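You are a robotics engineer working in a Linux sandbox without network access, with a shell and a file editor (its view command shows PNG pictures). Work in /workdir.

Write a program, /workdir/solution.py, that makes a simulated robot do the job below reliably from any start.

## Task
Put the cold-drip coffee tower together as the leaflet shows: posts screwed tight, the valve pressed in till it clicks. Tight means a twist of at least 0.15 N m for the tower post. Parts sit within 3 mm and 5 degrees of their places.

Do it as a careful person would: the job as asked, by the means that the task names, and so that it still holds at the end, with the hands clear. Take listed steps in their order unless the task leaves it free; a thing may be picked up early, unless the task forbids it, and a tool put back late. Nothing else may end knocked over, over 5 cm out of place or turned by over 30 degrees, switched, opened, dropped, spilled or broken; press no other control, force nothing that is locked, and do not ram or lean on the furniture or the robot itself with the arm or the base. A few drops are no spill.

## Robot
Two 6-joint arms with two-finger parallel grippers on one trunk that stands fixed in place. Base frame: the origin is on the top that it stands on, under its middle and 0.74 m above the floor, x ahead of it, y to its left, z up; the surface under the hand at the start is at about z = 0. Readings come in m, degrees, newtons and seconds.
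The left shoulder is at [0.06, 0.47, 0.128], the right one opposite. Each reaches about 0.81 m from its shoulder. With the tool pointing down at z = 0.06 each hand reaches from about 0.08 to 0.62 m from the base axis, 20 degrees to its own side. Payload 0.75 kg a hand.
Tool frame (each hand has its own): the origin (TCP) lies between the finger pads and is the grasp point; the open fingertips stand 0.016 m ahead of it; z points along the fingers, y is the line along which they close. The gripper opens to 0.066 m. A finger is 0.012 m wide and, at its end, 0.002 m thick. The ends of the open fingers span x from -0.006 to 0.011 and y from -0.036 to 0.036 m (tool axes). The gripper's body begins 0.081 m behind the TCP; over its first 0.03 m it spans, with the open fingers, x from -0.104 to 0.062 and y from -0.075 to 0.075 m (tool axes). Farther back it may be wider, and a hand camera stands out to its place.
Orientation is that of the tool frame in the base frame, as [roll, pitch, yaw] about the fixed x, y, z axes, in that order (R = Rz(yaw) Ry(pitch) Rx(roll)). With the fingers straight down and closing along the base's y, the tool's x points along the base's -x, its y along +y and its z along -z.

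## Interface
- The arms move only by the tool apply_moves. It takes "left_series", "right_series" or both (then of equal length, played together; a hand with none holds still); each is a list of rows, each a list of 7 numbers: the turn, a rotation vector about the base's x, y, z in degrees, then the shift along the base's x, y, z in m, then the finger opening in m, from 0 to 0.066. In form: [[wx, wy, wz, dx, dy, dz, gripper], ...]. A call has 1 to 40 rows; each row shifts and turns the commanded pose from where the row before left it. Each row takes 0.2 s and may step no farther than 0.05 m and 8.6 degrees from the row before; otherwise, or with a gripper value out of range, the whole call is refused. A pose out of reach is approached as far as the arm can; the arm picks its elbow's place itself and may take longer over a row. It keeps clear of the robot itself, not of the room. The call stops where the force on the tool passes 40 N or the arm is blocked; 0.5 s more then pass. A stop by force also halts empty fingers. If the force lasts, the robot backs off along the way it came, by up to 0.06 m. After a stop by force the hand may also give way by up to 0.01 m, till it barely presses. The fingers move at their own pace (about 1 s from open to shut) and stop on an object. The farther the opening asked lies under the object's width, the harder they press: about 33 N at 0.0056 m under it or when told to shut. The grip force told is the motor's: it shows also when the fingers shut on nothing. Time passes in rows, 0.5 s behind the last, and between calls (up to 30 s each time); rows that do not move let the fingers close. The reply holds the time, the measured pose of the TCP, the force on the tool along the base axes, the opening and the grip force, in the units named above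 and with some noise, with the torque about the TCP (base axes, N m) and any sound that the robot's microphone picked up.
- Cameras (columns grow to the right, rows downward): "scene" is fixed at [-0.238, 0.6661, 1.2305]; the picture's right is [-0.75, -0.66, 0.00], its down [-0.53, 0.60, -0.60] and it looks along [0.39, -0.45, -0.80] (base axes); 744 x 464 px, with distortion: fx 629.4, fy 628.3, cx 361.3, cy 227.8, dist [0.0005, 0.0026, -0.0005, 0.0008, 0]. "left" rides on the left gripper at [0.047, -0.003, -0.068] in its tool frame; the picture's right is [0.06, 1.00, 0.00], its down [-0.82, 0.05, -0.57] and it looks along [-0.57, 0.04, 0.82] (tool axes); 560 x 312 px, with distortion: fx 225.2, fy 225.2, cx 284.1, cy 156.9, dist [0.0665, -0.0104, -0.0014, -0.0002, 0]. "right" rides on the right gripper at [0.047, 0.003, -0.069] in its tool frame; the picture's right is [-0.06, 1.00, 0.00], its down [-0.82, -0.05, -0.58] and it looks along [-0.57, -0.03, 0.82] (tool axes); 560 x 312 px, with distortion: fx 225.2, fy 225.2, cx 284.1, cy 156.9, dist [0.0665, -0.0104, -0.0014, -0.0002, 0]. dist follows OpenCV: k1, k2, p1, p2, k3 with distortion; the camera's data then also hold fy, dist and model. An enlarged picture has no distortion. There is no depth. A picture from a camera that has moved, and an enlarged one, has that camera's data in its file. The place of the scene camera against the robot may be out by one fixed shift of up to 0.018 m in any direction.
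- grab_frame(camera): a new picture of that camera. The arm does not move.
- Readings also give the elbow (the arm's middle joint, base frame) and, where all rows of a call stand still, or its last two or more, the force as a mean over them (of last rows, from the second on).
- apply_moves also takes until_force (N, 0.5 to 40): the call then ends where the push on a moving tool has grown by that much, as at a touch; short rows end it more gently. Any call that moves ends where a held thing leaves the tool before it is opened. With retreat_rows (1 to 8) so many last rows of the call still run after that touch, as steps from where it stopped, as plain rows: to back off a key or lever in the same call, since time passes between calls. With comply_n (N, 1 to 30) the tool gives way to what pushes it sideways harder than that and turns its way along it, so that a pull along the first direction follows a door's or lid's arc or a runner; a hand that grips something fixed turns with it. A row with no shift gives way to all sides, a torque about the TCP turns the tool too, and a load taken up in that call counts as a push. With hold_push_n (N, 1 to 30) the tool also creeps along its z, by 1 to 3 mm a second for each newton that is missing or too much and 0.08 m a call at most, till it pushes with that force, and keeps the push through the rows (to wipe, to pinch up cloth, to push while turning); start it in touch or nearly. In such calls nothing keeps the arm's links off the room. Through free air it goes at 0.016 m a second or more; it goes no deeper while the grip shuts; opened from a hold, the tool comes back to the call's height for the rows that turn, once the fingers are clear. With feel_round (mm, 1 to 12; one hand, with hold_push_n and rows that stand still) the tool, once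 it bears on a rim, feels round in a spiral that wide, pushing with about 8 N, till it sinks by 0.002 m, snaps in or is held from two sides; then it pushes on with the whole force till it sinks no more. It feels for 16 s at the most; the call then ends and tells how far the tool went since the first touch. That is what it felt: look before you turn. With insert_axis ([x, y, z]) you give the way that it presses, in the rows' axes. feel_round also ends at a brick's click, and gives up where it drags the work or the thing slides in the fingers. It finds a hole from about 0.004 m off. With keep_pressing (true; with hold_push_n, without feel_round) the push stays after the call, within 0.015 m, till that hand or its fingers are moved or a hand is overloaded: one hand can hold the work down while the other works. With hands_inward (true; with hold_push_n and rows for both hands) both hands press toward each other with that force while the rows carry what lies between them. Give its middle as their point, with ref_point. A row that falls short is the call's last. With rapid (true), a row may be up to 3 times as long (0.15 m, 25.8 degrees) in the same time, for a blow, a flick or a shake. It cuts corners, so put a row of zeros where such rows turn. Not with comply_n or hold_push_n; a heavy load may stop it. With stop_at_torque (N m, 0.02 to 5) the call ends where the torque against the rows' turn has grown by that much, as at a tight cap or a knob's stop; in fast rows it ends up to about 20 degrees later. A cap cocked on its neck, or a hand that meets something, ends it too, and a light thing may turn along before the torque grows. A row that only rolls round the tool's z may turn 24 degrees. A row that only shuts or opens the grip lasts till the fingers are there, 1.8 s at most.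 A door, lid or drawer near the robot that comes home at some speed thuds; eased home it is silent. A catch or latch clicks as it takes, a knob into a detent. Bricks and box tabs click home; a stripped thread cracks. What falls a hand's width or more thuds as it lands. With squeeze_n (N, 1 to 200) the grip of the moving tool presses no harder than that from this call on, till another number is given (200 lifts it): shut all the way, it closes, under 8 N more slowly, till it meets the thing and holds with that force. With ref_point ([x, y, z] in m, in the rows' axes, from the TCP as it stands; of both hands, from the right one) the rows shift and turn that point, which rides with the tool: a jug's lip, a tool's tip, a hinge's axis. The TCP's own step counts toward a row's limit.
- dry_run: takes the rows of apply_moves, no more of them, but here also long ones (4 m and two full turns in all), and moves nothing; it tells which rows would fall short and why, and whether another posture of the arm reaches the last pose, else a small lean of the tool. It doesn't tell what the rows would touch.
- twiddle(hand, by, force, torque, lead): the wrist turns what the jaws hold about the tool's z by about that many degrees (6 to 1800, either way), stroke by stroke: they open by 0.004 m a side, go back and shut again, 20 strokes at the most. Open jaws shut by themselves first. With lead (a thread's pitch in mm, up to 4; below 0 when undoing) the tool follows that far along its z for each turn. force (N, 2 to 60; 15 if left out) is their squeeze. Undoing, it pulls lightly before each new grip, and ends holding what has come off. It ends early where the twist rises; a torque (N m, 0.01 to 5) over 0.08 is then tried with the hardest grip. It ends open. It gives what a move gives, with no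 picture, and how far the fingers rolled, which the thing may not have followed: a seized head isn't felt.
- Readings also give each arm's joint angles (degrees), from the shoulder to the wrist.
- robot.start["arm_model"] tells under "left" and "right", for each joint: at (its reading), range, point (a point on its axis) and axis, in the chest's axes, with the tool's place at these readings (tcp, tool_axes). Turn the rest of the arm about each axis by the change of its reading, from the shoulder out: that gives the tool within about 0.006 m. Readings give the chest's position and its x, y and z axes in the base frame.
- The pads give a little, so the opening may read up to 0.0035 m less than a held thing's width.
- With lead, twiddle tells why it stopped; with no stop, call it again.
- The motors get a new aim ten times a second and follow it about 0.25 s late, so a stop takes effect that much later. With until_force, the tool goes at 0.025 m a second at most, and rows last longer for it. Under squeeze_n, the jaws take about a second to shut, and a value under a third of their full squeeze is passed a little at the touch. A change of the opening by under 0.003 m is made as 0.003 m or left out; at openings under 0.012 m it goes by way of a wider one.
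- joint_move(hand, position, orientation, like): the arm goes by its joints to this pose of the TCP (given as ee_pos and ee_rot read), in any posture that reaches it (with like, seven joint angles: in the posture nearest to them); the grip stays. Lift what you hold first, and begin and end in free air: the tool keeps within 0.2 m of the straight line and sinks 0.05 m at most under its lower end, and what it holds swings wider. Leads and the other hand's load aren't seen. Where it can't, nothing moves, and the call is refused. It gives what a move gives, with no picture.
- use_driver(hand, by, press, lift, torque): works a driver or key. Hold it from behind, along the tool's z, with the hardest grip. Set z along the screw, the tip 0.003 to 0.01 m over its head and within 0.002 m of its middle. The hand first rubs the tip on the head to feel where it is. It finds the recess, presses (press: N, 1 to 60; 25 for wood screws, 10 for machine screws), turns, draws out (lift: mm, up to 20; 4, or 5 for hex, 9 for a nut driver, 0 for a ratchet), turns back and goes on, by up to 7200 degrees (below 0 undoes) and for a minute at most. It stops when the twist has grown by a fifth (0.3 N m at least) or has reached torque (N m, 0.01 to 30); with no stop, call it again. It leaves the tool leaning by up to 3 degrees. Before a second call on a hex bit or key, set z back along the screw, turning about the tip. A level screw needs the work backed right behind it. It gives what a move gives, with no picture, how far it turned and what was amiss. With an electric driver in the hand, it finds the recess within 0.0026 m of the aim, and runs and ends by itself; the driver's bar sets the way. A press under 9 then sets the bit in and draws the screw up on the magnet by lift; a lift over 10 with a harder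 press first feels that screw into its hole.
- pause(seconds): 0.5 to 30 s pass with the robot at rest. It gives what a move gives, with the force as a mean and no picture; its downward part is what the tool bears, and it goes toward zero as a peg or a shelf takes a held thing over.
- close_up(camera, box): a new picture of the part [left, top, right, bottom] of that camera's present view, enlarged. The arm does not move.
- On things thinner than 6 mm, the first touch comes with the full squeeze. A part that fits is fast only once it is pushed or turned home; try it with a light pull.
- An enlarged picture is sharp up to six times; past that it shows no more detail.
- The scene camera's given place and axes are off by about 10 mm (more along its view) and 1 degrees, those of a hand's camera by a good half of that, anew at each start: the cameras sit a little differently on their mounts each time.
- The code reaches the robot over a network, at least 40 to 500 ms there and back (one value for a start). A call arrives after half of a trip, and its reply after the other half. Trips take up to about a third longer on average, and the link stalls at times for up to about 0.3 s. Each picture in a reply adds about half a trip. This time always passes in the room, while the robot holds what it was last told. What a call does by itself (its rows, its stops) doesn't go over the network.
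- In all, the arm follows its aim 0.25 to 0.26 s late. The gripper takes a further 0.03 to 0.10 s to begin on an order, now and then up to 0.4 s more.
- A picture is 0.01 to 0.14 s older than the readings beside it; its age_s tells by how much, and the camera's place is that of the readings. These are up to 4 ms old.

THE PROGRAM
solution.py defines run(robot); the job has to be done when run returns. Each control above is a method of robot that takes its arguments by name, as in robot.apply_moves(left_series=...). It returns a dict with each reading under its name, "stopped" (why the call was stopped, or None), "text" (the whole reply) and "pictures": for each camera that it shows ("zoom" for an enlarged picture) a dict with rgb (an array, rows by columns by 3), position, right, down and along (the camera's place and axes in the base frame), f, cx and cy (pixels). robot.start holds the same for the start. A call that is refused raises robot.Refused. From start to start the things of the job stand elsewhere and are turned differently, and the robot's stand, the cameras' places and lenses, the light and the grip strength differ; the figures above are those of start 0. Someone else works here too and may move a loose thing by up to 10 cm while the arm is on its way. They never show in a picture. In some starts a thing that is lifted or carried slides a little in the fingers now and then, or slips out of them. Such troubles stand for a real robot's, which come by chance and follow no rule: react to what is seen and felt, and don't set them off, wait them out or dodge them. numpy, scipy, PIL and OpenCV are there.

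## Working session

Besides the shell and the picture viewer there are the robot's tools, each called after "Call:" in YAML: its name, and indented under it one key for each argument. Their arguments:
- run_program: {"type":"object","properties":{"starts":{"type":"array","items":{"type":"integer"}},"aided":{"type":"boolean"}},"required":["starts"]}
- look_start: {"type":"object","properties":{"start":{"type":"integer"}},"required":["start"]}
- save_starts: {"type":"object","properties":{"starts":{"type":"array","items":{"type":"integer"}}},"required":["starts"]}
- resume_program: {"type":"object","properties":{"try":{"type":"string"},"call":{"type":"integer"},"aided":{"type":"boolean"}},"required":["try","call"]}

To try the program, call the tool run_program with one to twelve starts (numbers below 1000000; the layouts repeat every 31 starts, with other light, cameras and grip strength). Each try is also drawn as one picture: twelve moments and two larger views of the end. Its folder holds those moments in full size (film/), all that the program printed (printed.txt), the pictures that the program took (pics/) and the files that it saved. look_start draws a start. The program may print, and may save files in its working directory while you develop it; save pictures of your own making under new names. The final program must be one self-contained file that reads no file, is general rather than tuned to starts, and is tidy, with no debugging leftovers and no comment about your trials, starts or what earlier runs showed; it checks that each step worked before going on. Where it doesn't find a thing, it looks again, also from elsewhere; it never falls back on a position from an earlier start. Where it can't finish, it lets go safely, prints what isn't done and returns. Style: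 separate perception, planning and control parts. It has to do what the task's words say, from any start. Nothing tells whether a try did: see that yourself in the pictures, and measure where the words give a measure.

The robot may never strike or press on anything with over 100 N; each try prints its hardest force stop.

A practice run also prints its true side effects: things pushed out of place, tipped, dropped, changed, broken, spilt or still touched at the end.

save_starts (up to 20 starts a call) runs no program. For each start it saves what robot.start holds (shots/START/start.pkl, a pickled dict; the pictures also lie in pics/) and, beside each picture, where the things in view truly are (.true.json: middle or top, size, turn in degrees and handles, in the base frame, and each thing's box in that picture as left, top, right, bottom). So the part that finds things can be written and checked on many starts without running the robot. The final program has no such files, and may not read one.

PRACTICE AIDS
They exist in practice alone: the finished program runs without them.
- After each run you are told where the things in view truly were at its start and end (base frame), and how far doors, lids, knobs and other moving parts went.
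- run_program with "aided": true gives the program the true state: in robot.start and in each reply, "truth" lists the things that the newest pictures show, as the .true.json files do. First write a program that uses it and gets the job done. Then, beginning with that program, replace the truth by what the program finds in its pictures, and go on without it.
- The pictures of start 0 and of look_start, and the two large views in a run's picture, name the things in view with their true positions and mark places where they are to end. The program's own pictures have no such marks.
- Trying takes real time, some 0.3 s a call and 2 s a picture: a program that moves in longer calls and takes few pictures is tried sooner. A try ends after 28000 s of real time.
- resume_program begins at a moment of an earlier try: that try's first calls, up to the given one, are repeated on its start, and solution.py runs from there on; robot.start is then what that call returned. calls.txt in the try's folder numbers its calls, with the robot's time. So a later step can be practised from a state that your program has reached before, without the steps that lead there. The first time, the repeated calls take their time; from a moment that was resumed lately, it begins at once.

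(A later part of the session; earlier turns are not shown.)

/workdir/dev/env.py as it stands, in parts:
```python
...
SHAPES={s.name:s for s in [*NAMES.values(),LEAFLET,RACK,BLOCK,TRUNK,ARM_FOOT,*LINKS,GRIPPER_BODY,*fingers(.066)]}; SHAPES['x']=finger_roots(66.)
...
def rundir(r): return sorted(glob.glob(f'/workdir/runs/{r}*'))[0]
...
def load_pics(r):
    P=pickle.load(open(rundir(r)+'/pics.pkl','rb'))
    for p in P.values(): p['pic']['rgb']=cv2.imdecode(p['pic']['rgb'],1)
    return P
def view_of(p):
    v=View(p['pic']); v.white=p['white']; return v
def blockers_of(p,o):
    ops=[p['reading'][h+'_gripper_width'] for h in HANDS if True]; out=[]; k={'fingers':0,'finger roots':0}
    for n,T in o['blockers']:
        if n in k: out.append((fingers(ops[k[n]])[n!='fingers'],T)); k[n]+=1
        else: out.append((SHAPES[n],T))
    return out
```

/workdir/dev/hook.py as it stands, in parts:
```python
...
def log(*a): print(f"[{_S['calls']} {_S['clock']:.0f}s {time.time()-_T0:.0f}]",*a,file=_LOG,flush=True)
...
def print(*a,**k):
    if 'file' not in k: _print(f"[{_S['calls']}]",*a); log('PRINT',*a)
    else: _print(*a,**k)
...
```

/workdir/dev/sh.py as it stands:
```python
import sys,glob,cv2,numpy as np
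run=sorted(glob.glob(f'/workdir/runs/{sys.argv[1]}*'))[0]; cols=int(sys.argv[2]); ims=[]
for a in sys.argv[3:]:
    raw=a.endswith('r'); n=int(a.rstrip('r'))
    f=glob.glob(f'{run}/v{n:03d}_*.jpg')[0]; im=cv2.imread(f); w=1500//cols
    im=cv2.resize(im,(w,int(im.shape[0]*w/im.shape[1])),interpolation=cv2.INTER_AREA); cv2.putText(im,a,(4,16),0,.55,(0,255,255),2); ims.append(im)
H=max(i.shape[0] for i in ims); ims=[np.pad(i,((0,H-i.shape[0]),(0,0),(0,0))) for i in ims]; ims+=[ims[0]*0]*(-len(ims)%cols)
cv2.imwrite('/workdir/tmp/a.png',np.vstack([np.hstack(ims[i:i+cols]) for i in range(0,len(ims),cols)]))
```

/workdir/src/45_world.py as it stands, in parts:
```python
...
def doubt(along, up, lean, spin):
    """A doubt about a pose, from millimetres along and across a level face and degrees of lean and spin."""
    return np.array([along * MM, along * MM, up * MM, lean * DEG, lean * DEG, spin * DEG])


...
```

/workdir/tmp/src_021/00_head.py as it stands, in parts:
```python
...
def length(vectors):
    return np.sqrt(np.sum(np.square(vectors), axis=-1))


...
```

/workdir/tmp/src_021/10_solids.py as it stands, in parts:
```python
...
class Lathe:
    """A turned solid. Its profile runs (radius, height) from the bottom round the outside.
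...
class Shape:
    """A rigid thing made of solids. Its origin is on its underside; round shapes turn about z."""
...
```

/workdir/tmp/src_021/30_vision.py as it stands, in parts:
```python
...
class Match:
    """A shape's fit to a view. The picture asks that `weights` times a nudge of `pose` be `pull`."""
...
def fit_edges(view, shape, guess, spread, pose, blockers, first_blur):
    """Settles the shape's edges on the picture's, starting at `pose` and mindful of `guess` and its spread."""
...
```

View /workdir/runs/022_start0/film.png

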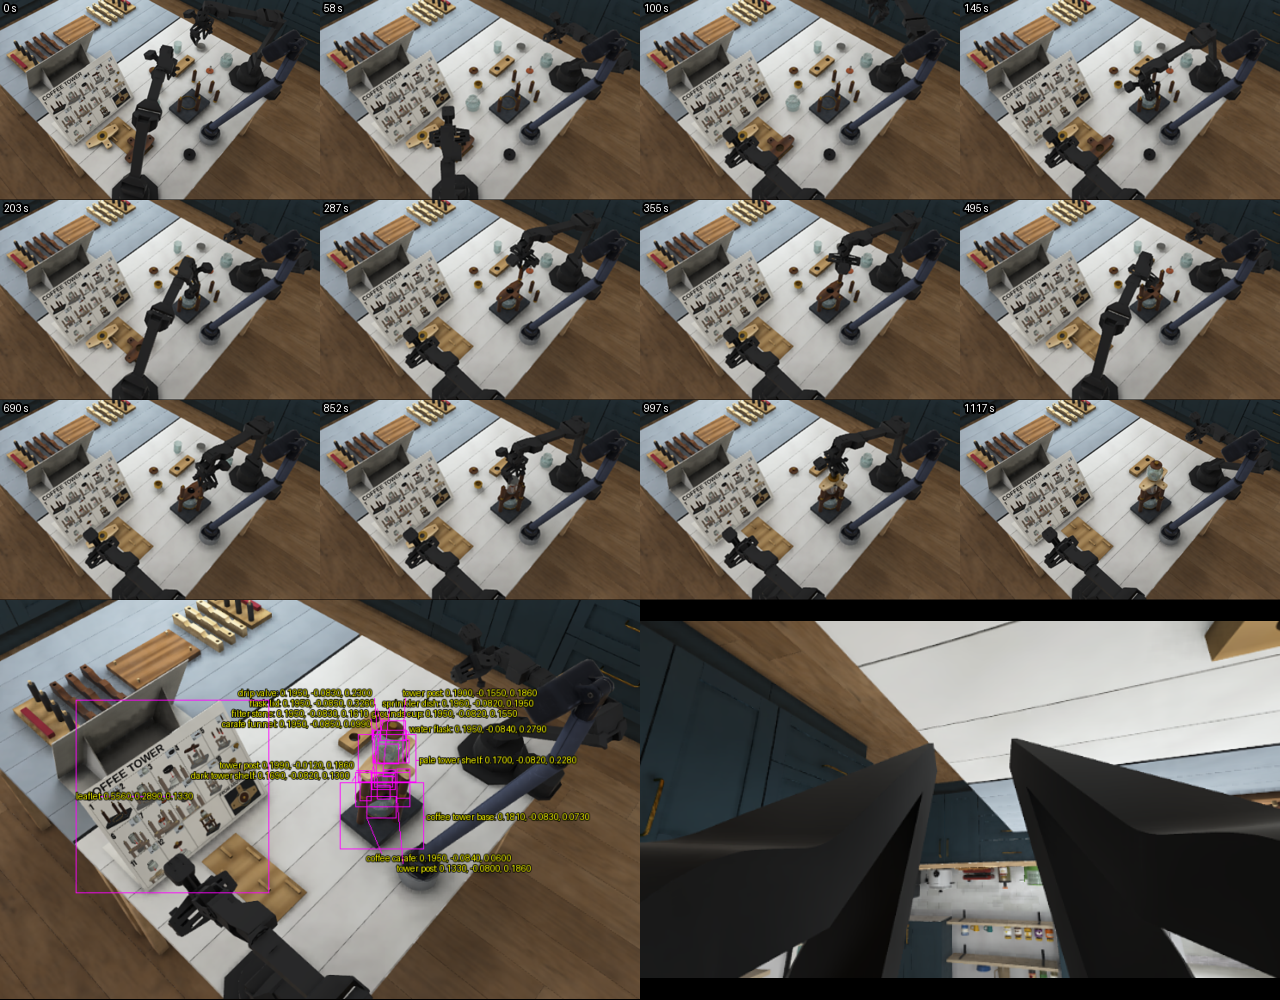

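```bash
cd /workdir && grep -E "STATE|REPLY|CHECK|takes|errand|MOVED|LOSE|SEARCH|lowered|screw|press" runs/022_start0/log.txt | cut -c1-170 | grep -v "takes True" | head -90; ls runs/022_start0 | grep -v -E "jpg|state_"
```

```text
[8 13s 23] LOSE rack
[33 95s 77] STATE step 0 carafe
[33 95s 77]   errand 0.5 right -10 direct
[45 119s 91] MOVED coffee carafe [338.  53.  36.] -> [338.  54.  40.] tilt 0 yaw 118.0
[59 143s 115]   lowered to -0.5
[64 147s 121]   CHECK carafe True [ 0.5  0.3 -0.4] [ 0.1 -0.3 -0. ]
[64 147s 121] STATE step 1 funnel
[64 147s 122]   errand 1.1 left 10 direct
[92 199s 163]   lowered to 0.8
[97 203s 169]   CHECK funnel True [-0.1 -1.4  0.5] [-0.3  0.2  0. ]
[97 203s 169] STATE step 2 dark shelf
[97 203s 170]   errand 0.4 left 10 direct
[123 251s 206]   lowered to 1.5
[128 255s 212]   CHECK dark shelf True [-0.2 -0.5  0.4] [-0.2 -0.1  0.2]
[128 255s 212] STATE step 3 post
[128 255s 213]   errand 0.0 right 0 direct
[128 255s 214]   errand 0.0 right 0 direct
[128 255s 215]   errand 0.0 right 0 direct
[151 297s 243]   lowered to 6.2
[152 297s 244]    takes False [-0.3 -1.7  6.5] [-0.7  0.3  0. ] drop 0.0
[164 310s 257]   lowered to 1.7
[170 316s 264]   CHECK post True [ 0.7 -0.4 -1. ] [-0.1 -0.1  0. ]
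[170 316s 264] STATE screw
[170 316s 265]   screw right entry 0 pinch 74 lean 0 back 165 sweep 330
[186 342s 282] MOVED coffee carafe [200. -79.  62.] -> [201. -81.  60.] tilt 0 yaw -39.0
[186 342s 282] MOVED tower post [ 197. -150.  192.] -> [ 196. -152.  190.] tilt 0 yaw 124.0
[201 370s 306] MOVED coffee tower base [187. -78.  73.] -> [187. -81.  73.] tilt 0 yaw 86.0
[201 370s 306] MOVED carafe funnel [200. -80.  99.] -> [201. -84.  99.] tilt 0 yaw -162.0
[201 370s 306] MOVED dark tower shelf [175. -77. 130.] -> [175. -80. 130.] tilt 0 yaw 86.0
[202 373s 309] MOVED tower post [ 196. -152.  190.] -> [ 195. -154.  188.] tilt 0 yaw -176.0
[209 386s 321] MOVED coffee carafe [201. -81.  60.] -> [201. -84.  60.] tilt 0 yaw -41.0
[219 403s 338] MOVED tower post [ 195. -154.  188.] -> [ 194. -156.  186.] tilt 0 yaw 22.0
[227 412s 346]   CHECK post True [ 0.7 -0.7 -5.9] [-0.1 -0.1  0. ]
[227 412s 347] STATE step 4 post
[227 412s 347]   errand 0.0 right 0 direct
[227 412s 348]   errand 0.0 right 0 direct
[251 455s 379]   lowered to 0.2
[257 461s 386]   CHECK post True [ 0.6 -1.2 -1.6] [-0.6 -0.5  0. ]
[257 461s 386] STATE screw
[258 468s 389]   screw left entry 10 pinch 74 lean 0 back 165 sweep 330
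[277 500s 410] MOVED tower post [207. -12. 193.] -> [207. -11. 190.] tilt 0 yaw 27.0
[294 533s 440] MOVED tower post [207. -11. 190.] -> [207. -11. 187.] tilt 0 yaw -22.0
[320 575s 475]   CHECK post True [ 0.8 -1.3 -6.4] [-0.8 -0.4  0. ]
[320 575s 475] STATE step 5 post
[320 575s 476]   errand 0.0 right 0 direct
[344 618s 502]   lowered to -0.5
[350 624s 511]   CHECK post True [ 0.1 -1.4 -0.9] [-0.4 -0.1  0. ]
[350 624s 511] STATE screw
[350 624s 511]   screw right entry 0 pinch 74 lean 0 back 165 sweep 330
[365 648s 525] MOVED tower post [207. -11. 187.] -> [204. -12. 186.] tilt 0 yaw -87.0
[366 651s 527] MOVED tower post [139. -78. 191.] -> [137. -80. 190.] tilt 0 yaw 109.0
[367 653s 530] MOVED coffee tower base [187. -81.  73.] -> [184. -82.  73.] tilt 0 yaw 85.0
[367 653s 530] MOVED coffee carafe [201. -84.  60.] -> [198. -84.  60.] tilt 0 yaw -40.0
[367 653s 530] MOVED carafe funnel [201. -84.  99.] -> [198. -85.  99.] tilt 0 yaw -163.0
[374 665s 539] MOVED dark tower shelf [175. -80. 130.] -> [172. -81. 130.] tilt 0 yaw 86.0
[382 680s 553] MOVED tower post [137. -80. 190.] -> [135. -79. 188.] tilt 0 yaw -79.0
[384 684s 560] MOVED tower post [ 194. -156.  186.] -> [ 191. -155.  186.] tilt 0 yaw 8.0
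[390 695s 569] MOVED tower post [204. -12. 186.] -> [200. -11. 186.] tilt 0 yaw -87.0
[392 700s 575] MOVED coffee carafe [198. -84.  60.] -> [195. -84.  60.] tilt 0 yaw -40.0
[392 700s 575] MOVED carafe funnel [198. -85.  99.] -> [195. -85.  99.] tilt 0 yaw -162.0
[401 713s 586] MOVED coffee tower base [184. -82.  73.] -> [181. -82.  73.] tilt 0 yaw 86.0
[402 715s 588] MOVED tower post [135. -79. 188.] -> [133. -80. 186.] tilt 0 yaw 9.0
[403 716s 590] MOVED dark tower shelf [172. -81. 130.] -> [169. -82. 130.] tilt 0 yaw 87.0
[410 724s 598]   CHECK post True [ 0.2 -0.6 -5.6] [-0.2 -0.1  0. ]
[410 724s 598] STATE step 6 cup
[410 724s 598]   errand 0.0 right 0 direct
[438 770s 635]   lowered to 0.4
[443 774s 641]   CHECK cup True [ 0.7  1.1 -0.1] [ 0.3  0.3 -0. ]
[443 774s 641] STATE step 7 filter stone
[443 774s 643]   errand 1.3 right 0 direct
[469 817s 674]   lowered to 8.3
[474 821s 679]   CHECK filter stone True [-0.2 -0.9  0.5] [-0.1 -0.5 -0. ]
[474 821s 679] STATE step 8 sprinkler dish
[474 821s 679]   errand 0.9 right 0 direct
[498 860s 707]   lowered to 0.6
[503 864s 712]   CHECK sprinkler dish True [ 0.6 -0.   0. ] [-0.1  0.1  0. ]
[503 864s 712] STATE step 9 pale shelf
[503 864s 713]   errand 1.1 left 20 direct
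[530 913s 751]   lowered to 0.5
[535 917s 757]   CHECK pale shelf True [ 0.  -0.6 -0.1] [-0.3  0.   0.1]
[535 917s 757] STATE step 10 valve
[535 917s 758]   errand 0.0 right 0 direct
[567 970s 798]   lowered to -11.5
[572 974s 804]   CHECK valve True [  0.7   0.2 -11.5] [ 0.1 -0.1  0. ]
[572 974s 804] STATE press
[572 974s 804]   press right slant 0
[587 998s 829] MOVED drip valve [195. -82. 233.] -> [195. -83. 230.] tilt 0 yaw -20.0
[587 998s 829]    REPLY apply_moves None ['heard: snap']
[595 1010s 850]   CHECK valve True [  0.4  -0.4 -12.3] [ 0.2 -0.1 -0. ]
[595 1010s 850] STATE step 11 flask
calls.txt
film
film.png
log.txt
pics
pics.pkl
printed.txt
rec.pkl
solution.py
```

```bash
cd /workdir && f=runs/022_start0/log.txt; grep -E "swing|STATE screw" $f | awk '{ if ($4=="STATE") printf "\n"; else printf "%s:%s ", $5,$7 }'; echo; sed -n '/STATE press/,/STATE step 11/p' $f | grep -E "glide|REPLY" | cut -c1-150; grep -E "err\[" $f | sed -n '/pale s/p' | cut -c1-200 | tail -12
```

```text
-30:0.037 
165:-0.068 -110:0.045 -110:0.068 -110:-0.007 330:-0.028 -110:0.058 -110:0.008 -110:-0.002 330:-0.002 -110:0.039 -110:0.040 -110:0.067 330:-0.011 -110:0.010 -110:0.039 -110:0.030 330:-0.011 -28:0.009 -28:0.058 -28:0.020 -28:0.251 -6:0.200 -47:-0.011 -30:0.032 
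165:-0.015 -110:0.025 -110:0.036 -110:0.034 330:-0.064 -110:0.066 -110:0.013 -110:0.046 330:-0.016 -110:0.039 -110:0.033 -110:0.002 330:-0.022 -110:0.009 -110:0.041 -110:0.015 330:0.017 -28:0.001 -28:-0.007 -28:0.102 -28:0.290 -6:0.217 -47:0.004 -30:0.006 
165:-0.041 -110:0.005 -110:0.026 -110:0.043 330:0.003 -110:0.018 -110:0.024 -110:0.052 330:-0.019 -110:0.051 -110:0.038 -110:0.026 330:-0.028 -110:0.047 -110:0.056 -110:0.030 330:-0.019 -28:0.051 -28:0.037 -28:0.030 -28:0.313 -6:0.196 -47:0.030 
[576 984s 808]       glide  [-0.5  0.2  1. ] [0.1 0.4 0. ] F [3.4, 8.7, 4.0] T [-0.14, 0.07, 0.01] z 270.4
[577 985s 809]       glide touch [ 0.3  0.1 -0.7] [-0.1 -0.   0.2] F [2.3, 7.9, 4.7] T [-0.15, 0.09, 0.01] z 262.7
[578 986s 809]       glide touch [ 0.2  0.2 -0.1] [-0.1 -0.   0.2] F [3.2, 8.4, 2.9] T [-0.16, 0.08, 0.03] z 261.3
[579 987s 810]       glide touch [0.3 0.6 1.3] [-0.  -0.   0.2] F [3.4, 7.4, 4.2] T [-0.18, 0.1, 0.03] z 260.7
[580 989s 811]       glide touch [ 0.3  0.5 -0.1] [-0.1 -0.   0.2] F [2.4, 7.7, 4.3] T [-0.16, 0.05, 0.01] z 257.3
[581 990s 813]       glide touch [0.3 0.4 1.8] [ 0.2 -0.1  0.2] F [3.2, 8.4, 6.0] T [-0.16, 0.08, 0.02] z 257.3
[582 991s 815]       glide touch [0.2 0.1 3.9] [ 0.5 -0.2  0.2] F [3.1, 8.3, 7.3] T [-0.16, 0.06, -0.01] z 257.3
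[583 992s 817]       glide touch [0.2 0.1 5.8] [ 0.7 -0.2  0.1] F [1.2, 2.6, 15.6] T [-0.22, 0.08, -0.02] z 257.2
[584 994s 820]       glide touch [0.3 0.3 7.7] [ 1.2 -0.5  0.1] F [-0.3, 0.5, 14.9] T [-0.05, 0.06, 0.0] z 257.2
[585 995s 823]       glide touch [0.4 0.4 9.3] [ 1.3 -0.5  0.1] F [1.1, 4.7, 20.3] T [-0.25, 0.04, -0.03] z 256.8
[586 997s 826]       glide touch [ 0.2  0.4 10.2] [ 1.7 -0.5  0.1] F [2.1, 5.2, 21.5] T [-0.24, 0.11, -0.01] z 256.6
[587 998s 829]    REPLY apply_moves None ['heard: snap']
[587 998s 829]       glide touch [-0.1  0.2 10.8] [ 1.7 -0.5  0.1] F [1.5, 2.5, 20.5] T [-0.27, 0.12, 0.02] z 256.2
[588 1000s 832]       glide touch [-0.1  0.1 11.8] [ 2.  -0.6  0.1] F [-0.2, -0.3, 16.1] T [0.07, 0.03, 0.0] z 256.2
[589 1002s 835]       glide touch [-0.1  0.1 13.8] [ 2.1 -0.8  0.1] F [1.6, 4.2, 25.3] T [-0.25, 0.15, -0.01] z 256.3
[590 1004s 839]       glide touch [-0.1 -0.  14.9] [ 2.4 -0.9  0.1] F [0.9, 5.4, 27.3] T [-0.26, 0.12, 0.01] z 256.3
[591 1006s 843]       glide touch [-0.  -0.1 15.9] [ 2.6 -0.7  0. ] F [0.9, 7.4, 27.1] T [-0.27, 0.1, 0.02] z 256.3
[592 1008s 846]       glide touch [-0.  -0.3 16.8] [ 2.8 -0.9  0. ] F [2.0, 6.9, 29.1] T [-0.2, 0.11, 0.02] z 256.2
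[593 1010s 848]       glide  [ 0.4 -0.9 -1.3] [ 0.2 -0.1 -0. ] F [-3.5, -5.9, -4.9] T [0.12, -0.06, 0.02] z 294.9
[594 1010s 849]    shot right f555 0.2s valve:Y 0.68/0.68/1, pale s:? 0.94/0.15 | err[ 0.6 -4.2  1.5] tilt 0.0/0
[595 1010s 850]    shot scene f3766 0.2s valve:Y 0.80/0.85/1, pale s:Y 0.78/0.78/3, post:? 0.90/0.17, post:? 0.88/0.21, post:? 0.90/0.11, filter:? 0.41/0.48, sprink:? 0.78/0.19, cup:? 0.87/0.13 | err[
[609 1040s 869]    shot right f325 0.4s flask:Y 0.82/0.85/0, pale s:Y 0.76/0.37/14, valve:N 0.43/0.88 | err[ 1.1 -2.3  0.5] tilt 0.5/1
[611 1043s 871]    shot right f325 0.3s flask:Y 0.78/0.85/0, pale s:Y 0.74/0.45/10, valve:Y 0.59/0.89/4 | err[ 1.3 -2.8  0.2] tilt 0.6/1
[612 1043s 872]    shot scene f3770 0.1s valve:Y 0.64/0.82/5, flask:Y 0.63/0.74/32, pale s:Y 0.73/0.57/15, post:? 0.95/0.11, sprink:? 1.00/0.06 | err[ 1.1 -3.5  0.7] tilt 0.4/1
[623 1057s 888]    shot right f325 0.4s flask:Y 0.79/0.85/0, pale s:Y 0.72/0.44/3, valve:N 0.55/0.93 | err[ 1.4 -2.8  0.9] tilt 1.4/1
[626 1061s 893]    shot right f479 0.4s flask:Y 0.86/0.83/2, pale s:Y 0.62/0.34/4, valve:N 0.59/0.62/53 | err[ 0.7 -2.2 -0.6] tilt 0.6/0
[627 1061s 894]    shot scene f3770 0.4s flask:N 0.68/0.98/136, pale s:Y 0.70/0.74/2, post:? 0.90/0.11, valve:N 0.46/0.95, sprink:? 0.74/0.19 | err[ 0.7 -2.2 -0.6] tilt 0.6/0
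[642 1091s 914]    shot scene f3770 0.4s lid:Y 0.68/0.79/10, flask:Y 0.72/0.68/33, pale s:N 0.73/0.55/72, post:? 0.87/0.10, valve:N 0.49/0.81, sprink:? 0.73/0.10 | err[ 0.5 -3.2  0.4] tilt 0.7/1
[653 1106s 931]    shot right f466 0.2s lid:Y 0.72/0.71/3, pale s:? 0.55/0.06, valve:? 0.35/0.11, flask:? 0.88/0.07 | err[ 0.1 -3.4  1. ] tilt 1.2/2
[656 1111s 936]    shot right f486 0.2s lid:Y 0.80/0.85/2, pale s:? 0.95/0.09, flask:? 0.70/0.12 | err[ 0.7 -3.9 -0.2] tilt 1.6/0
[657 1111s 937]    shot scene f3766 0.2s lid:Y 0.67/1.00/26, pale s:? 0.47/0.35, post:? 0.88/0.10, valve:N 0.50/0.81, flask:Y 0.79/0.41/13 | err[ 0.7 -4.3  0. ] tilt 0.9/0
```

```bash
cd /workdir && f=runs/022_start13/log.txt; grep -E "swing|STATE screw" $f | awk '{ if ($4=="STATE") printf "\n"; else printf "%s:%s ", $5,$7 }'; echo; grep -E "STATE|REPLY|CHECK|takes|errand|LOSE|SEARCH|lowered|screw|press|PRINT|PUT" $f | cut -c1-140 | grep -v "takes True" | head -90
```

```text
-30:0.003 
60:0.023 -110:-0.068 -15:-0.028 125:-0.019 -110:-0.116 -15:-0.033 125:-0.036 -110:-0.096 -15:0.094 125:0.009 -110:0.012 -15:0.086 125:-0.012 -110:0.070 -15:0.126 125:0.009 -110:-0.088 -15:0.009 125:-0.037 -110:0.150 -6:0.064 -9:-0.007 125:0.002 -110:-0.041 -15:0.075 125:0.007 -110:-0.002 -15:-0.053 125:-0.007 -110:-0.064 -15:-0.003 125:-0.014 -70:0.031 -28:-0.007 -27:-0.002 125:-0.009 -28:-0.071 -28:0.134 -28:0.018 -28:0.087 -13:0.155 125:0.015 -6:0.161 -54:-0.008 -30:0.052 
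165:-0.047 -110:0.058 -110:-0.004 -110:0.019 330:-0.033 -110:0.027 -110:-0.008 -110:-0.004 330:0.012 -110:0.018 -110:-0.006 -110:0.078 330:-0.012 -110:0.000 -110:0.008 -110:0.039 330:0.003 -28:0.061 -28:0.043 -28:0.083 -28:0.117 -28:0.165 -28:0.305 -6:0.254 9:0.023 -30:0.047 
50:0.034 -100:-0.100 100:-0.013 -100:0.010 100:-0.009 -100:0.028 100:-0.023 -100:0.050 100:-0.003 -100:0.031 100:0.017 -100:-0.006 100:0.004 -100:0.086 100:0.024 -100:0.022 100:0.004 -100:0.013 100:0.030 -100:-0.128 100:0.000 -100:-0.080 100:-0.004 -100:0.152 100:0.015 -6:-0.016 -94:0.036 100:0.039 -28:-0.101 -28:-0.014 -28:-0.029 -16:-0.055 100:0.027 -28:0.229 -6:0.127 -28:0.111 -28:0.050 -10:0.141 100:0.017 -6:0.176 -44:-0.046 
[33 98s 85] STATE step 0 carafe
[33 98s 86]   errand 0.3 left 0 direct
[60 142s 120]   lowered to 2.6
[65 144s 124]   CHECK carafe True [ 0.6 -1.5  0. ] [-0.5 -0.4  0. ]
[65 144s 124] STATE step 1 funnel
[65 144s 124]   errand 1.9 left 20 direct
[92 182s 153]   lowered to 0.6
[97 186s 158]   CHECK funnel True [-0.  -0.2  0.2] [ 0.2  0.1 -0. ]
[97 186s 158] STATE step 2 dark shelf
[97 186s 159]   errand 0.4 left 0 direct
[120 222s 189]   lowered to 0.3
[125 226s 194]   CHECK dark shelf True [-0.8  0.6  0.1] [-0.1  0.1 -0.1]
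[125 226s 194] STATE step 3 post
[125 226s 195]   errand 1.7 left 30 direct
[125 226s 196]   errand 2.1 left 40 direct
[125 226s 196]   errand 5.0 right 60 direct
[148 261s 222]   lowered to 0.4
[154 267s 231]   CHECK post True [ 0.5  0.4 -2. ] [ 0.4  0.2 -0. ]
[154 267s 231] STATE screw
[154 267s 231]   screw left entry 30 pinch 50 lean 45 back 60 sweep 125
[281 529s 451]   CHECK post True [ 0.4 -0.9 -6.9] [-0.3 -0.4  0. ]
[281 529s 451] STATE step 4 post
[281 529s 451]   errand 2.0 left 40 direct
[281 529s 452]   errand 2.1 right 40 direct
[308 567s 477]   lowered to -0.7
[314 573s 484]   CHECK post True [-0.4  0.  -0.5] [-0.2 -0.1 -0. ]
[314 573s 484] STATE screw
[314 573s 484]   screw left entry 10 pinch 74 lean 0 back 165 sweep 330
[378 676s 569]   CHECK post True [ 0.  -0.4 -7.1] [-0.3 -0.2 -0. ]
[378 676s 569] STATE step 5 post
[378 676s 570]   errand 2.2 right 40 direct
[409 724s 609]   lowered to -0.3
[415 731s 619]   CHECK post True [ 0.1 -0.7 -1.2] [-0.5 -0.4  0. ]
[415 731s 619] STATE screw
[415 731s 619]   screw right entry 40 pinch 74 lean 45 back 50 sweep 100
[564 1012s 856]   CHECK post True [-0.2 -0.3 -5.4] [-0.5 -0.3  0. ]
[564 1012s 856] STATE step 6 cup
[564 1012s 861]   errand 6.7 right -20 RELAY [ 0.2 -0.1]
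[580 1044s 877]   PUT DOWN [ 250. -120.]
[593 1062s 892]   lowered to 0.5
[595 1065s 894] STATE recover
[601 1071s 901]   errand 1.2 left -20 direct
[631 1121s 936]   lowered to 0.0
[636 1125s 941]   CHECK cup True [0.9 0.1 0.3] [-0.2  0.1 -0. ]
[636 1125s 941] STATE step 7 filter stone
[636 1125s 942]   errand 2.9 left -20 direct
[664 1169s 972]   lowered to 17.2
[669 1173s 978]   CHECK filter stone True [-0.7  1.1  0.2] [-0.  0. -0.]
[669 1173s 978] STATE step 8 sprinkler dish
[669 1173s 980]   errand 7.1 right 50 direct
[682 1202s 996] PRINT sprinkler dish: the sprinkler dish can't be set down as it is held
[682 1202s 996] STATE recover
[688 1206s 1003] PRINT sprinkler dish: the sprinkler dish can't be set down as it is held
[688 1206s 1003] STATE recover
[694 1212s 1012]   PUT DOWN [ 270. -100.]
[707 1234s 1030]   lowered to 1.5
[709 1238s 1031] STATE recover
[715 1245s 1038]   errand 1.5 left 20 direct
[743 1288s 1073]   lowered to -0.1
[748 1293s 1079]   CHECK sprinkler dish True [ 0.7 -1.3  0.4] [-0. -0.  0.]
[748 1293s 1079] STATE step 9 pale shelf
[748 1293s 1079]   errand 0.9 left -20 direct
[777 1345s 1124]   lowered to -0.7
[782 1349s 1130]   CHECK pale shelf True [-0.4  0.3 -0.5] [-0.1 -0.   0.1]
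[782 1349s 1130] STATE step 10 valve
[782 1349s 1131]   errand 3.7 right 50 direct
[816 1403s 1183]   lowered to -11.1
[821 1407s 1190]   CHECK valve True [  0.3  -0.5 -11.3] [ 0.3 -0.  -0. ]
[821 1407s 1190] STATE press
[822 1414s 1193]   press left slant 30
[847 1457s 1263]    REPLY apply_moves None ['heard: snap']
[863 1494s 1340]   CHECK valve True [ -0.1  -0.1 -11.7] [ 0.1  0.1 -0. ]
[863 1494s 1340] STATE step 11 flask
[863 1494s 1340]   errand 5.0 right 60 direct
[872 1515s 1352] PRINT flask: a pose was out of reach
[872 1515s 1352] STATE recover
[879 1524s 1361]   errand 5.3 right 60 direct
[910 1572s 1409]   lowered to -0.7
[915 1575s 1415]   CHECK flask True [ 0.7 -1.5  0.2] [-0.2 -0.3 -0. ]
[915 1575s 1415] STATE step 12 lid
[915 1575s 1415]   errand 5.3 right 60 direct
[930 1600s 1431] PRINT lid: the lid can't be made out in the hand
[930 1600s 1431] STATE recover
[939 1615s 1449] PRINT lid: the lid can't be made out in the hand
[939 1615s 1449] STATE recover
[945 1619s 1460]   PUT DOWN [ 290. -100.]
[945 1619s 1460] PRINT lid: the lid can't be set down as it is held
[945 1619s 1460] STATE recover
[951 1627s 1472]   PUT DOWN [ 190. -120.]
[951 1627s 1472] PRINT lid: the lid can't be set down as it is held
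```

```bash
cd /workdir && cat > tmp/t.py <<'EOF'
exec(open('/workdir/dev/env.py').read())
import re
r=sys.argv[1]
P=pickle.load(open(rundir(r)+'/pics.pkl','rb')); L=open(rundir(r)+'/log.txt').read().split('\n')
ev=[]
for l in L:
    m=re.match(r'\[(\d+) ',l)
    if not m: continue
    n=int(m[1])
    if 'STATE screw' in l: ev.append((n,'start',0))
    elif ' swing ' in l: a=l.split(); ev.append((n,'sw',(float(a[4]),float(a[6]))))
    elif ' shot ' in l: ev.append((n,'shot',0))
    elif 'STATE step' in l: ev.append((n,'end',0))
on=False
for n,k,v in ev:
    if k=='start': on=True; tot=30; print(); last=None; acc=0; done=0; pos=None; tw=[]
    if k=='end': on=False
    if not on: continue
    if k=='sw' and v[0]<0: acc-=v[0]; tw.append(v[1])
    if k=='shot' and n in P:
        T=P[n]['truth']; b=[t for t in T if t['name']=='coffee tower base']; ps=[t for t in T if t['name']=='tower post' and t['centre'][2]>.15]
        if not ps or not b: continue
        p=max(ps,key=lambda t:t['centre'][2]) if pos is None else min(ps,key=lambda t:length(np.array(t['centre'][:2])-pos))
        pos=np.array(p['centre'][:2]); y=p['yaw']-b[0]['yaw']
        if last is not None and acc:
            d=(last-y-acc+180)%360-180+acc; done+=d; print(f"{acc:.0f}>{d:.0f}({done:.0f}|{p['centre'][2]*1000:.0f}|{max(tw):.2f})",end=' ')
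        last=y; acc=0; tw=[]
print()
EOF
python3 tmp/t.py 022_start0; python3 tmp/t.py 022_start13; sed -n '/STATE step 12/,$p' runs/022_start13/log.txt | head -42 | cut -c1-190
```

```text
330>329(329|190|0.07) 330>328(657|189|0.06) 330>331(988|187|0.07) 330>328(1316|186|0.04) 165>98(1414|186|0.25) 
330>330(330|190|0.04) 330>329(659|189|0.07) 330>330(989|187|0.04) 330>330(1319|186|0.04) 165>96(1415|186|0.29) 
330>329(329|190|0.04) 330>330(659|189|0.05) 330>329(988|187|0.05) 330>330(1318|186|0.06) 165>97(1415|186|0.31) 

125>123(123|190|-0.03) 125>126(249|190|-0.03) 125>128(377|190|0.09) 125>125(502|189|0.09) 125>124(626|189|0.13) 125>124(750|188|0.01) 125>127(877|188|0.15) 125>122(999|187|0.07) 125>126(1125|187|-0.00) 125>123(1248|187|-0.00) 125>127(1375|186|0.03) 125>42(1417|186|0.15) 60>0(1417|186|0.16) 
330>327(327|190|0.06) 330>331(658|189|0.03) 330>329(987|187|0.08) 330>328(1315|186|0.04) 174>99(1414|186|0.30) 
100>101(101|191|-0.10) 100>99(200|190|0.01) 100>100(300|190|0.03) 100>99(399|189|0.05) 100>99(498|189|0.03) 100>98(596|189|-0.01) 100>99(695|188|0.09) 100>99(794|188|0.02) 100>99(893|188|0.01) 100>100(993|187|-0.13) 100>97(1090|187|-0.08) 100>103(1193|187|0.15) 100>98(1291|186|0.04) 100>94(1385|186|-0.01) 100>30(1415|186|0.23) 50>0(1415|186|0.18) 
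[915 1575s 1415] STATE step 12 lid
[915 1575s 1415]   errand 5.3 right 60 direct
[915 1575s 1415]   take right lid 22.5 (0, 0) lean 60 yaw 285
[916 1578s 1416]       grip 32.0 -> 31.6 0.1
[917 1585s 1419]       travel right [ 58.3  16.4 119.5 -44.7  90.1 146.6] err [5.5 0.3 6.5]
[918 1585s 1420]    shot right f524 0.2s lid:Y 0.64/0.76/26 | err[ 3.6 -3.3 -0.7] tilt 0.1/0
[918 1585s 1420]    fingers True 0.55 42
[919 1588s 1422]       glide  [ 2.1 -2.8  2.5] [-1.1 -1.  -0.1] F [0.6, 1.2, 3.5] T [-0.13, 0.01, -0.14] z 55.1
[920 1589s 1422]       glide  [ 0.2 -0.1  1.8] [-0.2 -0.4  0. ] F [1.0, -0.1, -3.4] T [-0.15, -0.06, -0.07] z 54.4
[921 1589s 1423]    shot right f596 0.1s lid:Y 0.57/1.00/7 | err[ 4.1 -5.4 -0.6] tilt 0.0/0
[922 1591s 1424]       glide  [ 0.1  0.2 -1.4] [-0.4 -0.2 -0.1] F [0.7, 1.8, 2.2] T [-0.12, 0.03, -0.11] z 36.7
[923 1592s 1424]       glide  [-0.7 -1.6  1. ] [-0.   0.1  0.1] F [2.2, 3.2, -3.5] T [-0.1, -0.03, -0.04] z 39.1
[924 1593s 1425]       glide  [1.3 0.6 0.4] [ 0.1 -0.2  0. ] F [-3.1, -3.1, 1.9] T [0.17, 0.03, 0.03] z 38.5
[925 1594s 1425]       glide  [1.2 0.5 0.5] [ 0.1 -0.3 -0.1] F [0.8, -0.3, 1.4] T [0.16, 0.02, 0.01] z 38.6
[926 1595s 1426]       glide  [-0.3 -0.7 -0. ] [-0.2  0.3  0.2] F [1.6, 2.1, 0.1] T [-0.13, 0.01, -0.05] z 38.1
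[927 1597s 1427]       glide touch [1.3 0.2 0.1] [-0.1  0.3  0.1] F [0.4, 2.1, 2.8] T [-0.1, 0.03, -0.11] z 30.3
[928 1598s 1427]       grip 0 -> 16.5 33.0
[928 1598s 1427]   taken, opening 0.0165
[929 1600s 1429]       glide  [2.  0.8 0.9] [ 0.2 -0.3  0.3] F [-0.4, -1.0, -4.8] T [0.16, -0.02, 0.12] z 70.5
[930 1600s 1430]    shot right f639 0.3s lid:N 0.52/0.89 | err[ 3.2 -5.2  0.2] tilt 0.4/0
[930 1600s 1431] PRINT lid: the lid can't be made out in the hand
[930 1600s 1431] STATE recover
[931 1602s 1432]       grip 0 -> 0.0 23.5
[932 1604s 1433]       grip 0 -> 16.5 33.0
[933 1606s 1435]       glide  [0.8 1.2 0.7] [0.3 0.3 0.3] F [0.0, -0.4, -4.2] T [0.1, -0.06, 0.12] z 121.8
[937 1606s 1439]    shot scene f1313 0.9s base:Y 0.83/0.57/5, dark s:Y 0.78/0.47/2, pale s:Y 0.90/0.85/7, post:Y 0.90/0.42/1, post:Y 0.88/0.53/2, filter:N 0.53/0.78, valve:Y 0.67/0.75/7, fun
[938 1615s 1445]       travel right [55.  32.6 33.7 -2.8 52.3 -0.9] err [-6.7  6.3  6.4]
[939 1615s 1448]    shot right f639 0.3s lid:N 0.51/0.86 | err[ 5.9 -2.6 -0.3] tilt 2.2/2
[939 1615s 1449] PRINT lid: the lid can't be made out in the hand
[939 1615s 1449] STATE recover
[940 1617s 1450]       grip 0 -> 0.0 23.3
[941 1619s 1451]       grip 0 -> 16.5 32.6
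[945 1619s 1456]    shot scene f1313 1.0s base:Y 0.81/0.57/5, dark s:Y 0.77/0.47/2, pale s:Y 0.91/0.85/4, post:Y 0.90/0.42/1, post:Y 0.87/0.53/1, filter:Y 0.56/0.78/7, valve:Y 0.58/0.86/3, f
[945 1619s 1460]   PUT DOWN [ 290. -100.]
[945 1619s 1460] PRINT lid: the lid can't be set down as it is held
[945 1619s 1460] STATE recover
[946 1626s 1464]       grip 0 -> 0.0 24.2
[947 1627s 1465]       grip 0 -> 16.5 32.9
[951 1627s 1468]    shot scene f1313 0.7s base:Y 0.81/0.57/5, dark s:Y 0.78/0.47/1, pale s:Y 0.91/0.85/3, post:Y 0.88/0.42/1, post:Y 0.88/0.53/1, filter:Y 0.58/0.78/9, valve:Y 0.66/0.75/4, f
[951 1627s 1472]   PUT DOWN [ 190. -120.]
[951 1627s 1472] PRINT lid: the lid can't be set down as it is held
[951 1627s 1472] STATE recover
```

```bash
cd /workdir && python3 dev/sh.py 022_start13 3 918 921 930 939 && cp tmp/a.png tmp/b.png && python3 dev/sh.py 022_start0 3 626 627 642 653 656 657 && python3 -c "
import cv2,numpy as np
a=cv2.imread('tmp/a.png');b=cv2.imread('tmp/b.png');cv2.imwrite('tmp/a.png',np.vstack([b,a]))"
```

```text
(no output)
```

View /workdir/tmp/a.png

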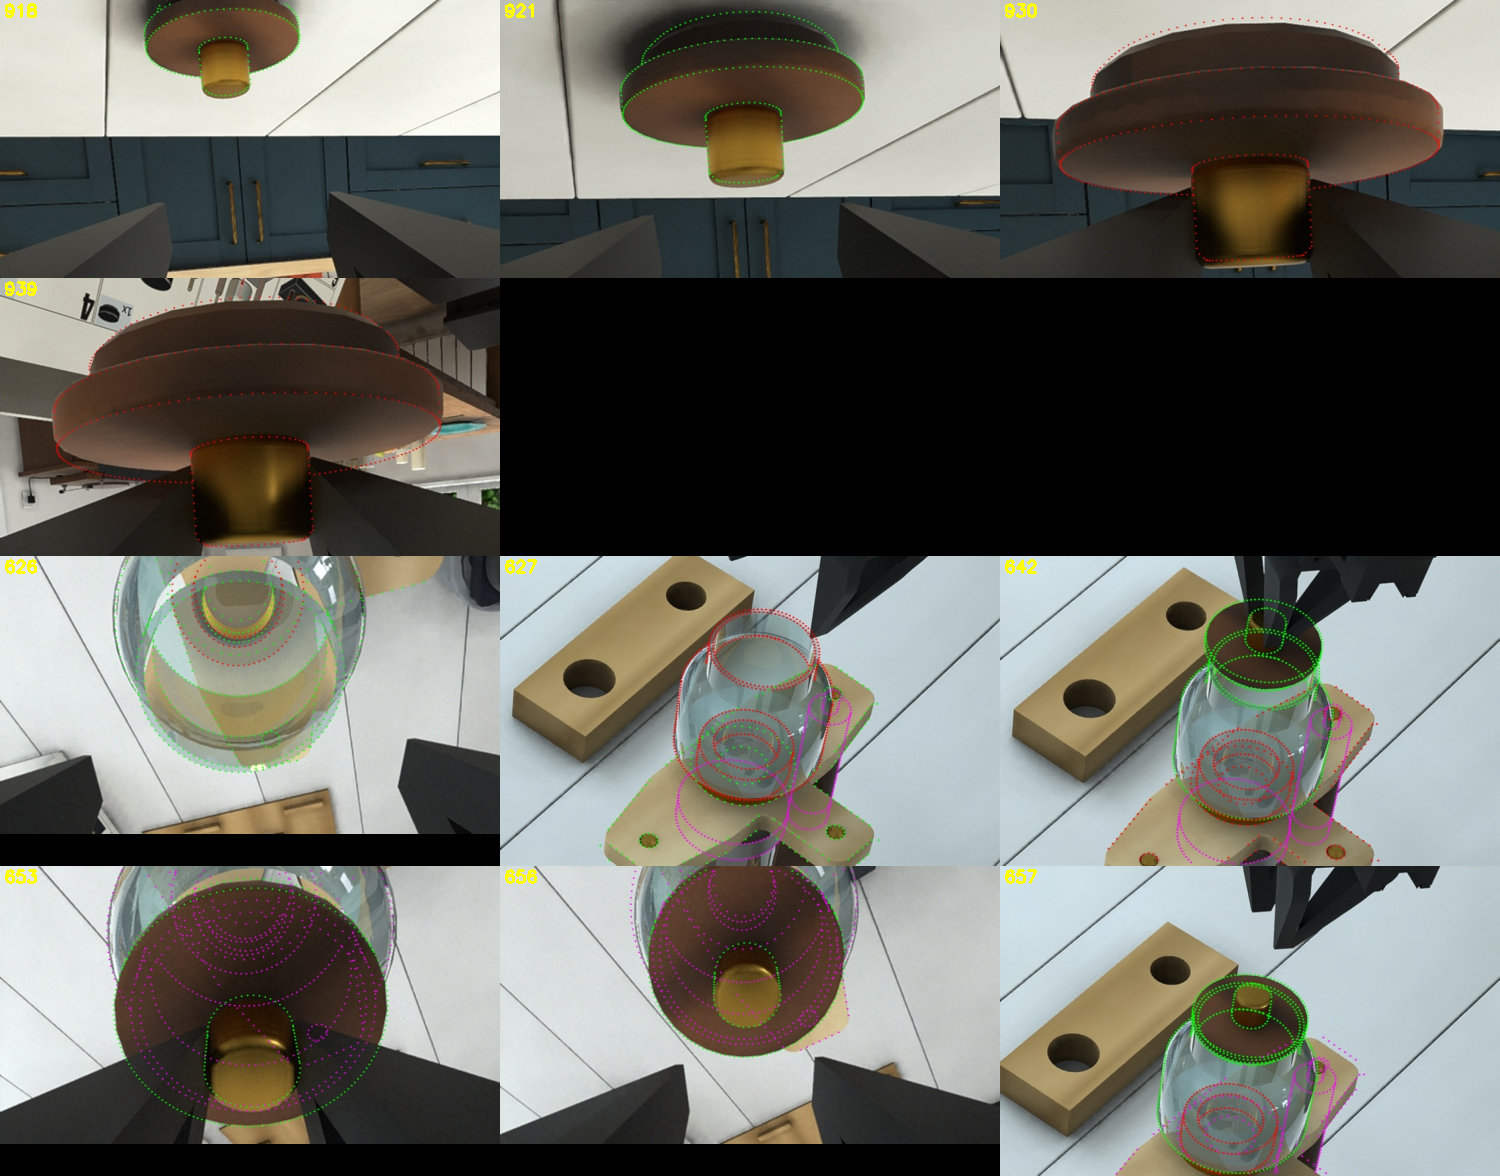

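```bash
cd /workdir && cat > dev/fitprof.py <<'EOF'
exec(open('/workdir/dev/env.py').read())
MODELS={
'lid':(dict(rp=22.8,c=1.5,zd=8,zt=13,rk=9,zk=28.5,ck=1.3),lambda p:Shape('lid',[Lathe(WALNUT,[(0,0),(p['rp']-p['c'],0),(p['rp'],p['c']),(p['rp'],p['zd']),(28,p['zd']),(28,p['zt']),(p['rk'],p['zt'],BRASS),(p['rk'],p['zk']-p['ck']),(p['rk']-p['ck'],p['zk']),(0,p['zk'])])])),
'flask':(dict(rp=15.8,z1=10,r1=34,z2=16,rb=38,z3=42,r4=35,z4=54,z5=64,zf=3,zi=13),lambda p:Shape('flask',[Lathe(GLASS,[(0,0),(p['rp']-1.5,0),(p['rp'],1.5),(p['rp'],p['z1']),(p['r1'],p['z1']),(p['rb'],p['z2']),(p['rb'],p['z3']),(p['r4'],p['z4']),(27,p['z5']),(27,80),(25,80),(25,p['z5']-1),(p['r4']-2,p['z4']-1),(p['rb']-2,p['z3']),(p['rb']-2,p['z2']+1),(p['r1']-1,p['zi']),(p['rp']-2.3,p['zi']),(p['rp']-2.3,p['zf']),(0,p['zf'])])])),
'valve':(dict(r0=2,r1=5,z1=8,z2=12,rp=12.5,z3=24,ri=16.8,zf=29),lambda p:Shape('valve',[Lathe(BRASS,[(0,0),(p['r0'],0),(p['r1'],p['z1']),(p['r1'],p['z2']),(p['rp']-1.2,p['z2']),(p['rp'],p['z2']+1.2),(p['rp'],p['z3']),(24,p['z3']),(24,40),(p['ri'],40),(p['ri'],p['zf']),(0,p['zf'])])])),
'post':(dict(zc=14,zs=88,rp=4,zt=100,c=1),lambda p:Shape('post',[Lathe(BRASS,[(0,0),(11,0),(11,p['zc'],WALNUT),(11,p['zs']),(p['rp'],p['zs'],BRASS),(p['rp'],p['zt']-p['c']),(p['rp']-p['c'],p['zt']),(0,p['zt'])])],WALNUT)),
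'filter stone':(dict(zd=5,rs=3,zk=29,rk=6,zt=43),lambda p:Shape('filter stone',[Lathe(CLAY,[(0,0),(23,0),(23,p['zd']),(p['rs'],p['zd'],PLAIN),(p['rs'],p['zk']),(p['rk'],p['zk'],STEEL),(p['rk'],p['zt']),(0,p['zt'])])])),
'cup':(dict(rb=19,z1=18,zi=21.5,ri=17,zf=3),lambda p:Shape('cup',[Lathe(GLASS,[(0,0),(p['rb']-1.5,0),(p['rb'],1.5),(p['rb'],p['z1']),(27,p['z1']),(27,74),(25,74),(25,p['zi']),(p['ri'],p['zi']),(p['ri'],p['zf']),(0,p['zf'])])])),
'sprinkler dish':(dict(rb=22.8,z1=7,zt=20,ri=28.9,zf=12),lambda p:Shape('sprinkler dish',[Lathe(STEEL,[(0,0),(p['rb']-1.5,0),(p['rb'],1.5),(p['rb'],p['z1']),(29,p['z1']),(29,p['zt']),(p['ri'],p['zt']),(0,p['zf'])])])),
'carafe':(dict(rb=41,z1=36,z2=54,zf=3),lambda p:Shape('carafe',[Lathe(GLASS,[(0,0),(p['rb'],0),(p['rb'],p['z1']),(27,p['z2']),(27,72),(25,72),(25,p['z2']-1),(p['rb']-2,p['z1']-1),(p['rb']-2,p['zf']),(0,p['zf'])])])),
}
runs=sys.argv[1].split(','); PP=[load_pics(r) for r in runs]
for name in sys.argv[2:]:
    obs=[]
    for P in PP:
        for k,p in P.items():
            for o in p['obs'][:3]:
                if o['shape']==name and o['support']>.45 and p['pic']['f']/o['pose'][2,3]>2200: obs.append((p,o))
    obs=obs[::max(1,len(obs)//26)]
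    obs=[(view_of(p),o['pose'],[b for b in blockers_of(p,o) if length(b[1][:3,3]-o['pose'][:3,3])<.15]) for p,o in obs]
    par,mk=MODELS[name]; S=np.diag(doubt(1.5,1.5,1.5,1.5))**2
    def ev(p,upd=False):
        s=mk(p); v=[]
        for i,(view,T,b) in enumerate(obs):
            m=fit_edges(view,s,T,S,T,b,2.0); v.append(m.support if m else .4)
            if upd and m: obs[i]=(view,m.pose,b)
        return np.mean(v)
    t=time.time(); s0=np.mean([(fit_edges(v,SHAPES[name],T,S,T,b,2.0) or Match(0,0,0,.4,0)).support for v,T,b in obs]); ev(par,True); best=ev(par)
    for step in (1.5,1,.5):
        for k in par:
            for sg in (1,-1):
                ok=False
                while True:
                    q=dict(par); q[k]=round(q[k]+sg*step,1)
                    if q[k]<=0.2: break
                    e=ev(q)
                    if e>best+.003: best,par,ok=e,q,True
                    else: break
                if ok: ev(par,True); best=ev(par); break
    print(name,len(obs),'%.3f -> %.3f'%(s0,best),par,'%.0fs'%(time.time()-t),flush=True)
EOF
(python3 dev/fitprof.py 022_start0,022_start13 lid valve post 'filter stone' > tmp/o1 2>&1 &  python3 dev/fitprof.py 022_start0,022_start13 flask cup 'sprinkler dish' carafe > tmp/o2 2>&1; wait); cat tmp/o1 tmp/o2
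```

```text
lid 17 0.647 -> 0.730 {'rp': 21.3, 'c': 1.5, 'zd': 8.5, 'zt': 13, 'rk': 9, 'zk': 28.5, 'ck': 1.3} 15s
valve 30 0.789 -> 0.791 {'r0': 2, 'r1': 6.5, 'z1': 8, 'z2': 12, 'rp': 12.5, 'z3': 24, 'ri': 16.8, 'zf': 29} 34s
post 31 0.818 -> 0.834 {'zc': 14, 'zs': 86.0, 'rp': 4, 'zt': 100, 'c': 1} 15s
filter stone 19 0.767 -> 0.781 {'zd': 5, 'rs': 3, 'zk': 30.5, 'rk': 6, 'zt': 43} 10s
flask 22 0.809 -> 0.830 {'rp': 17.3, 'z1': 13.0, 'r1': 34, 'z2': 16, 'rb': 38.5, 'z3': 42, 'r4': 36.5, 'z4': 54, 'z5': 64.5, 'zf': 3, 'zi': 13} 41s
cup 27 0.893 -> 0.900 {'rb': 20, 'z1': 16.5, 'zi': 21.5, 'ri': 17, 'zf': 3} 23s
sprinkler dish 21 0.896 -> 0.896 {'rb': 22.8, 'z1': 7, 'zt': 20, 'ri': 28.9, 'zf': 12} 12s
carafe 24 0.685 -> 0.787 {'rb': 41, 'z1': 37.5, 'z2': 57.0, 'zf': 5.0} 17s
```

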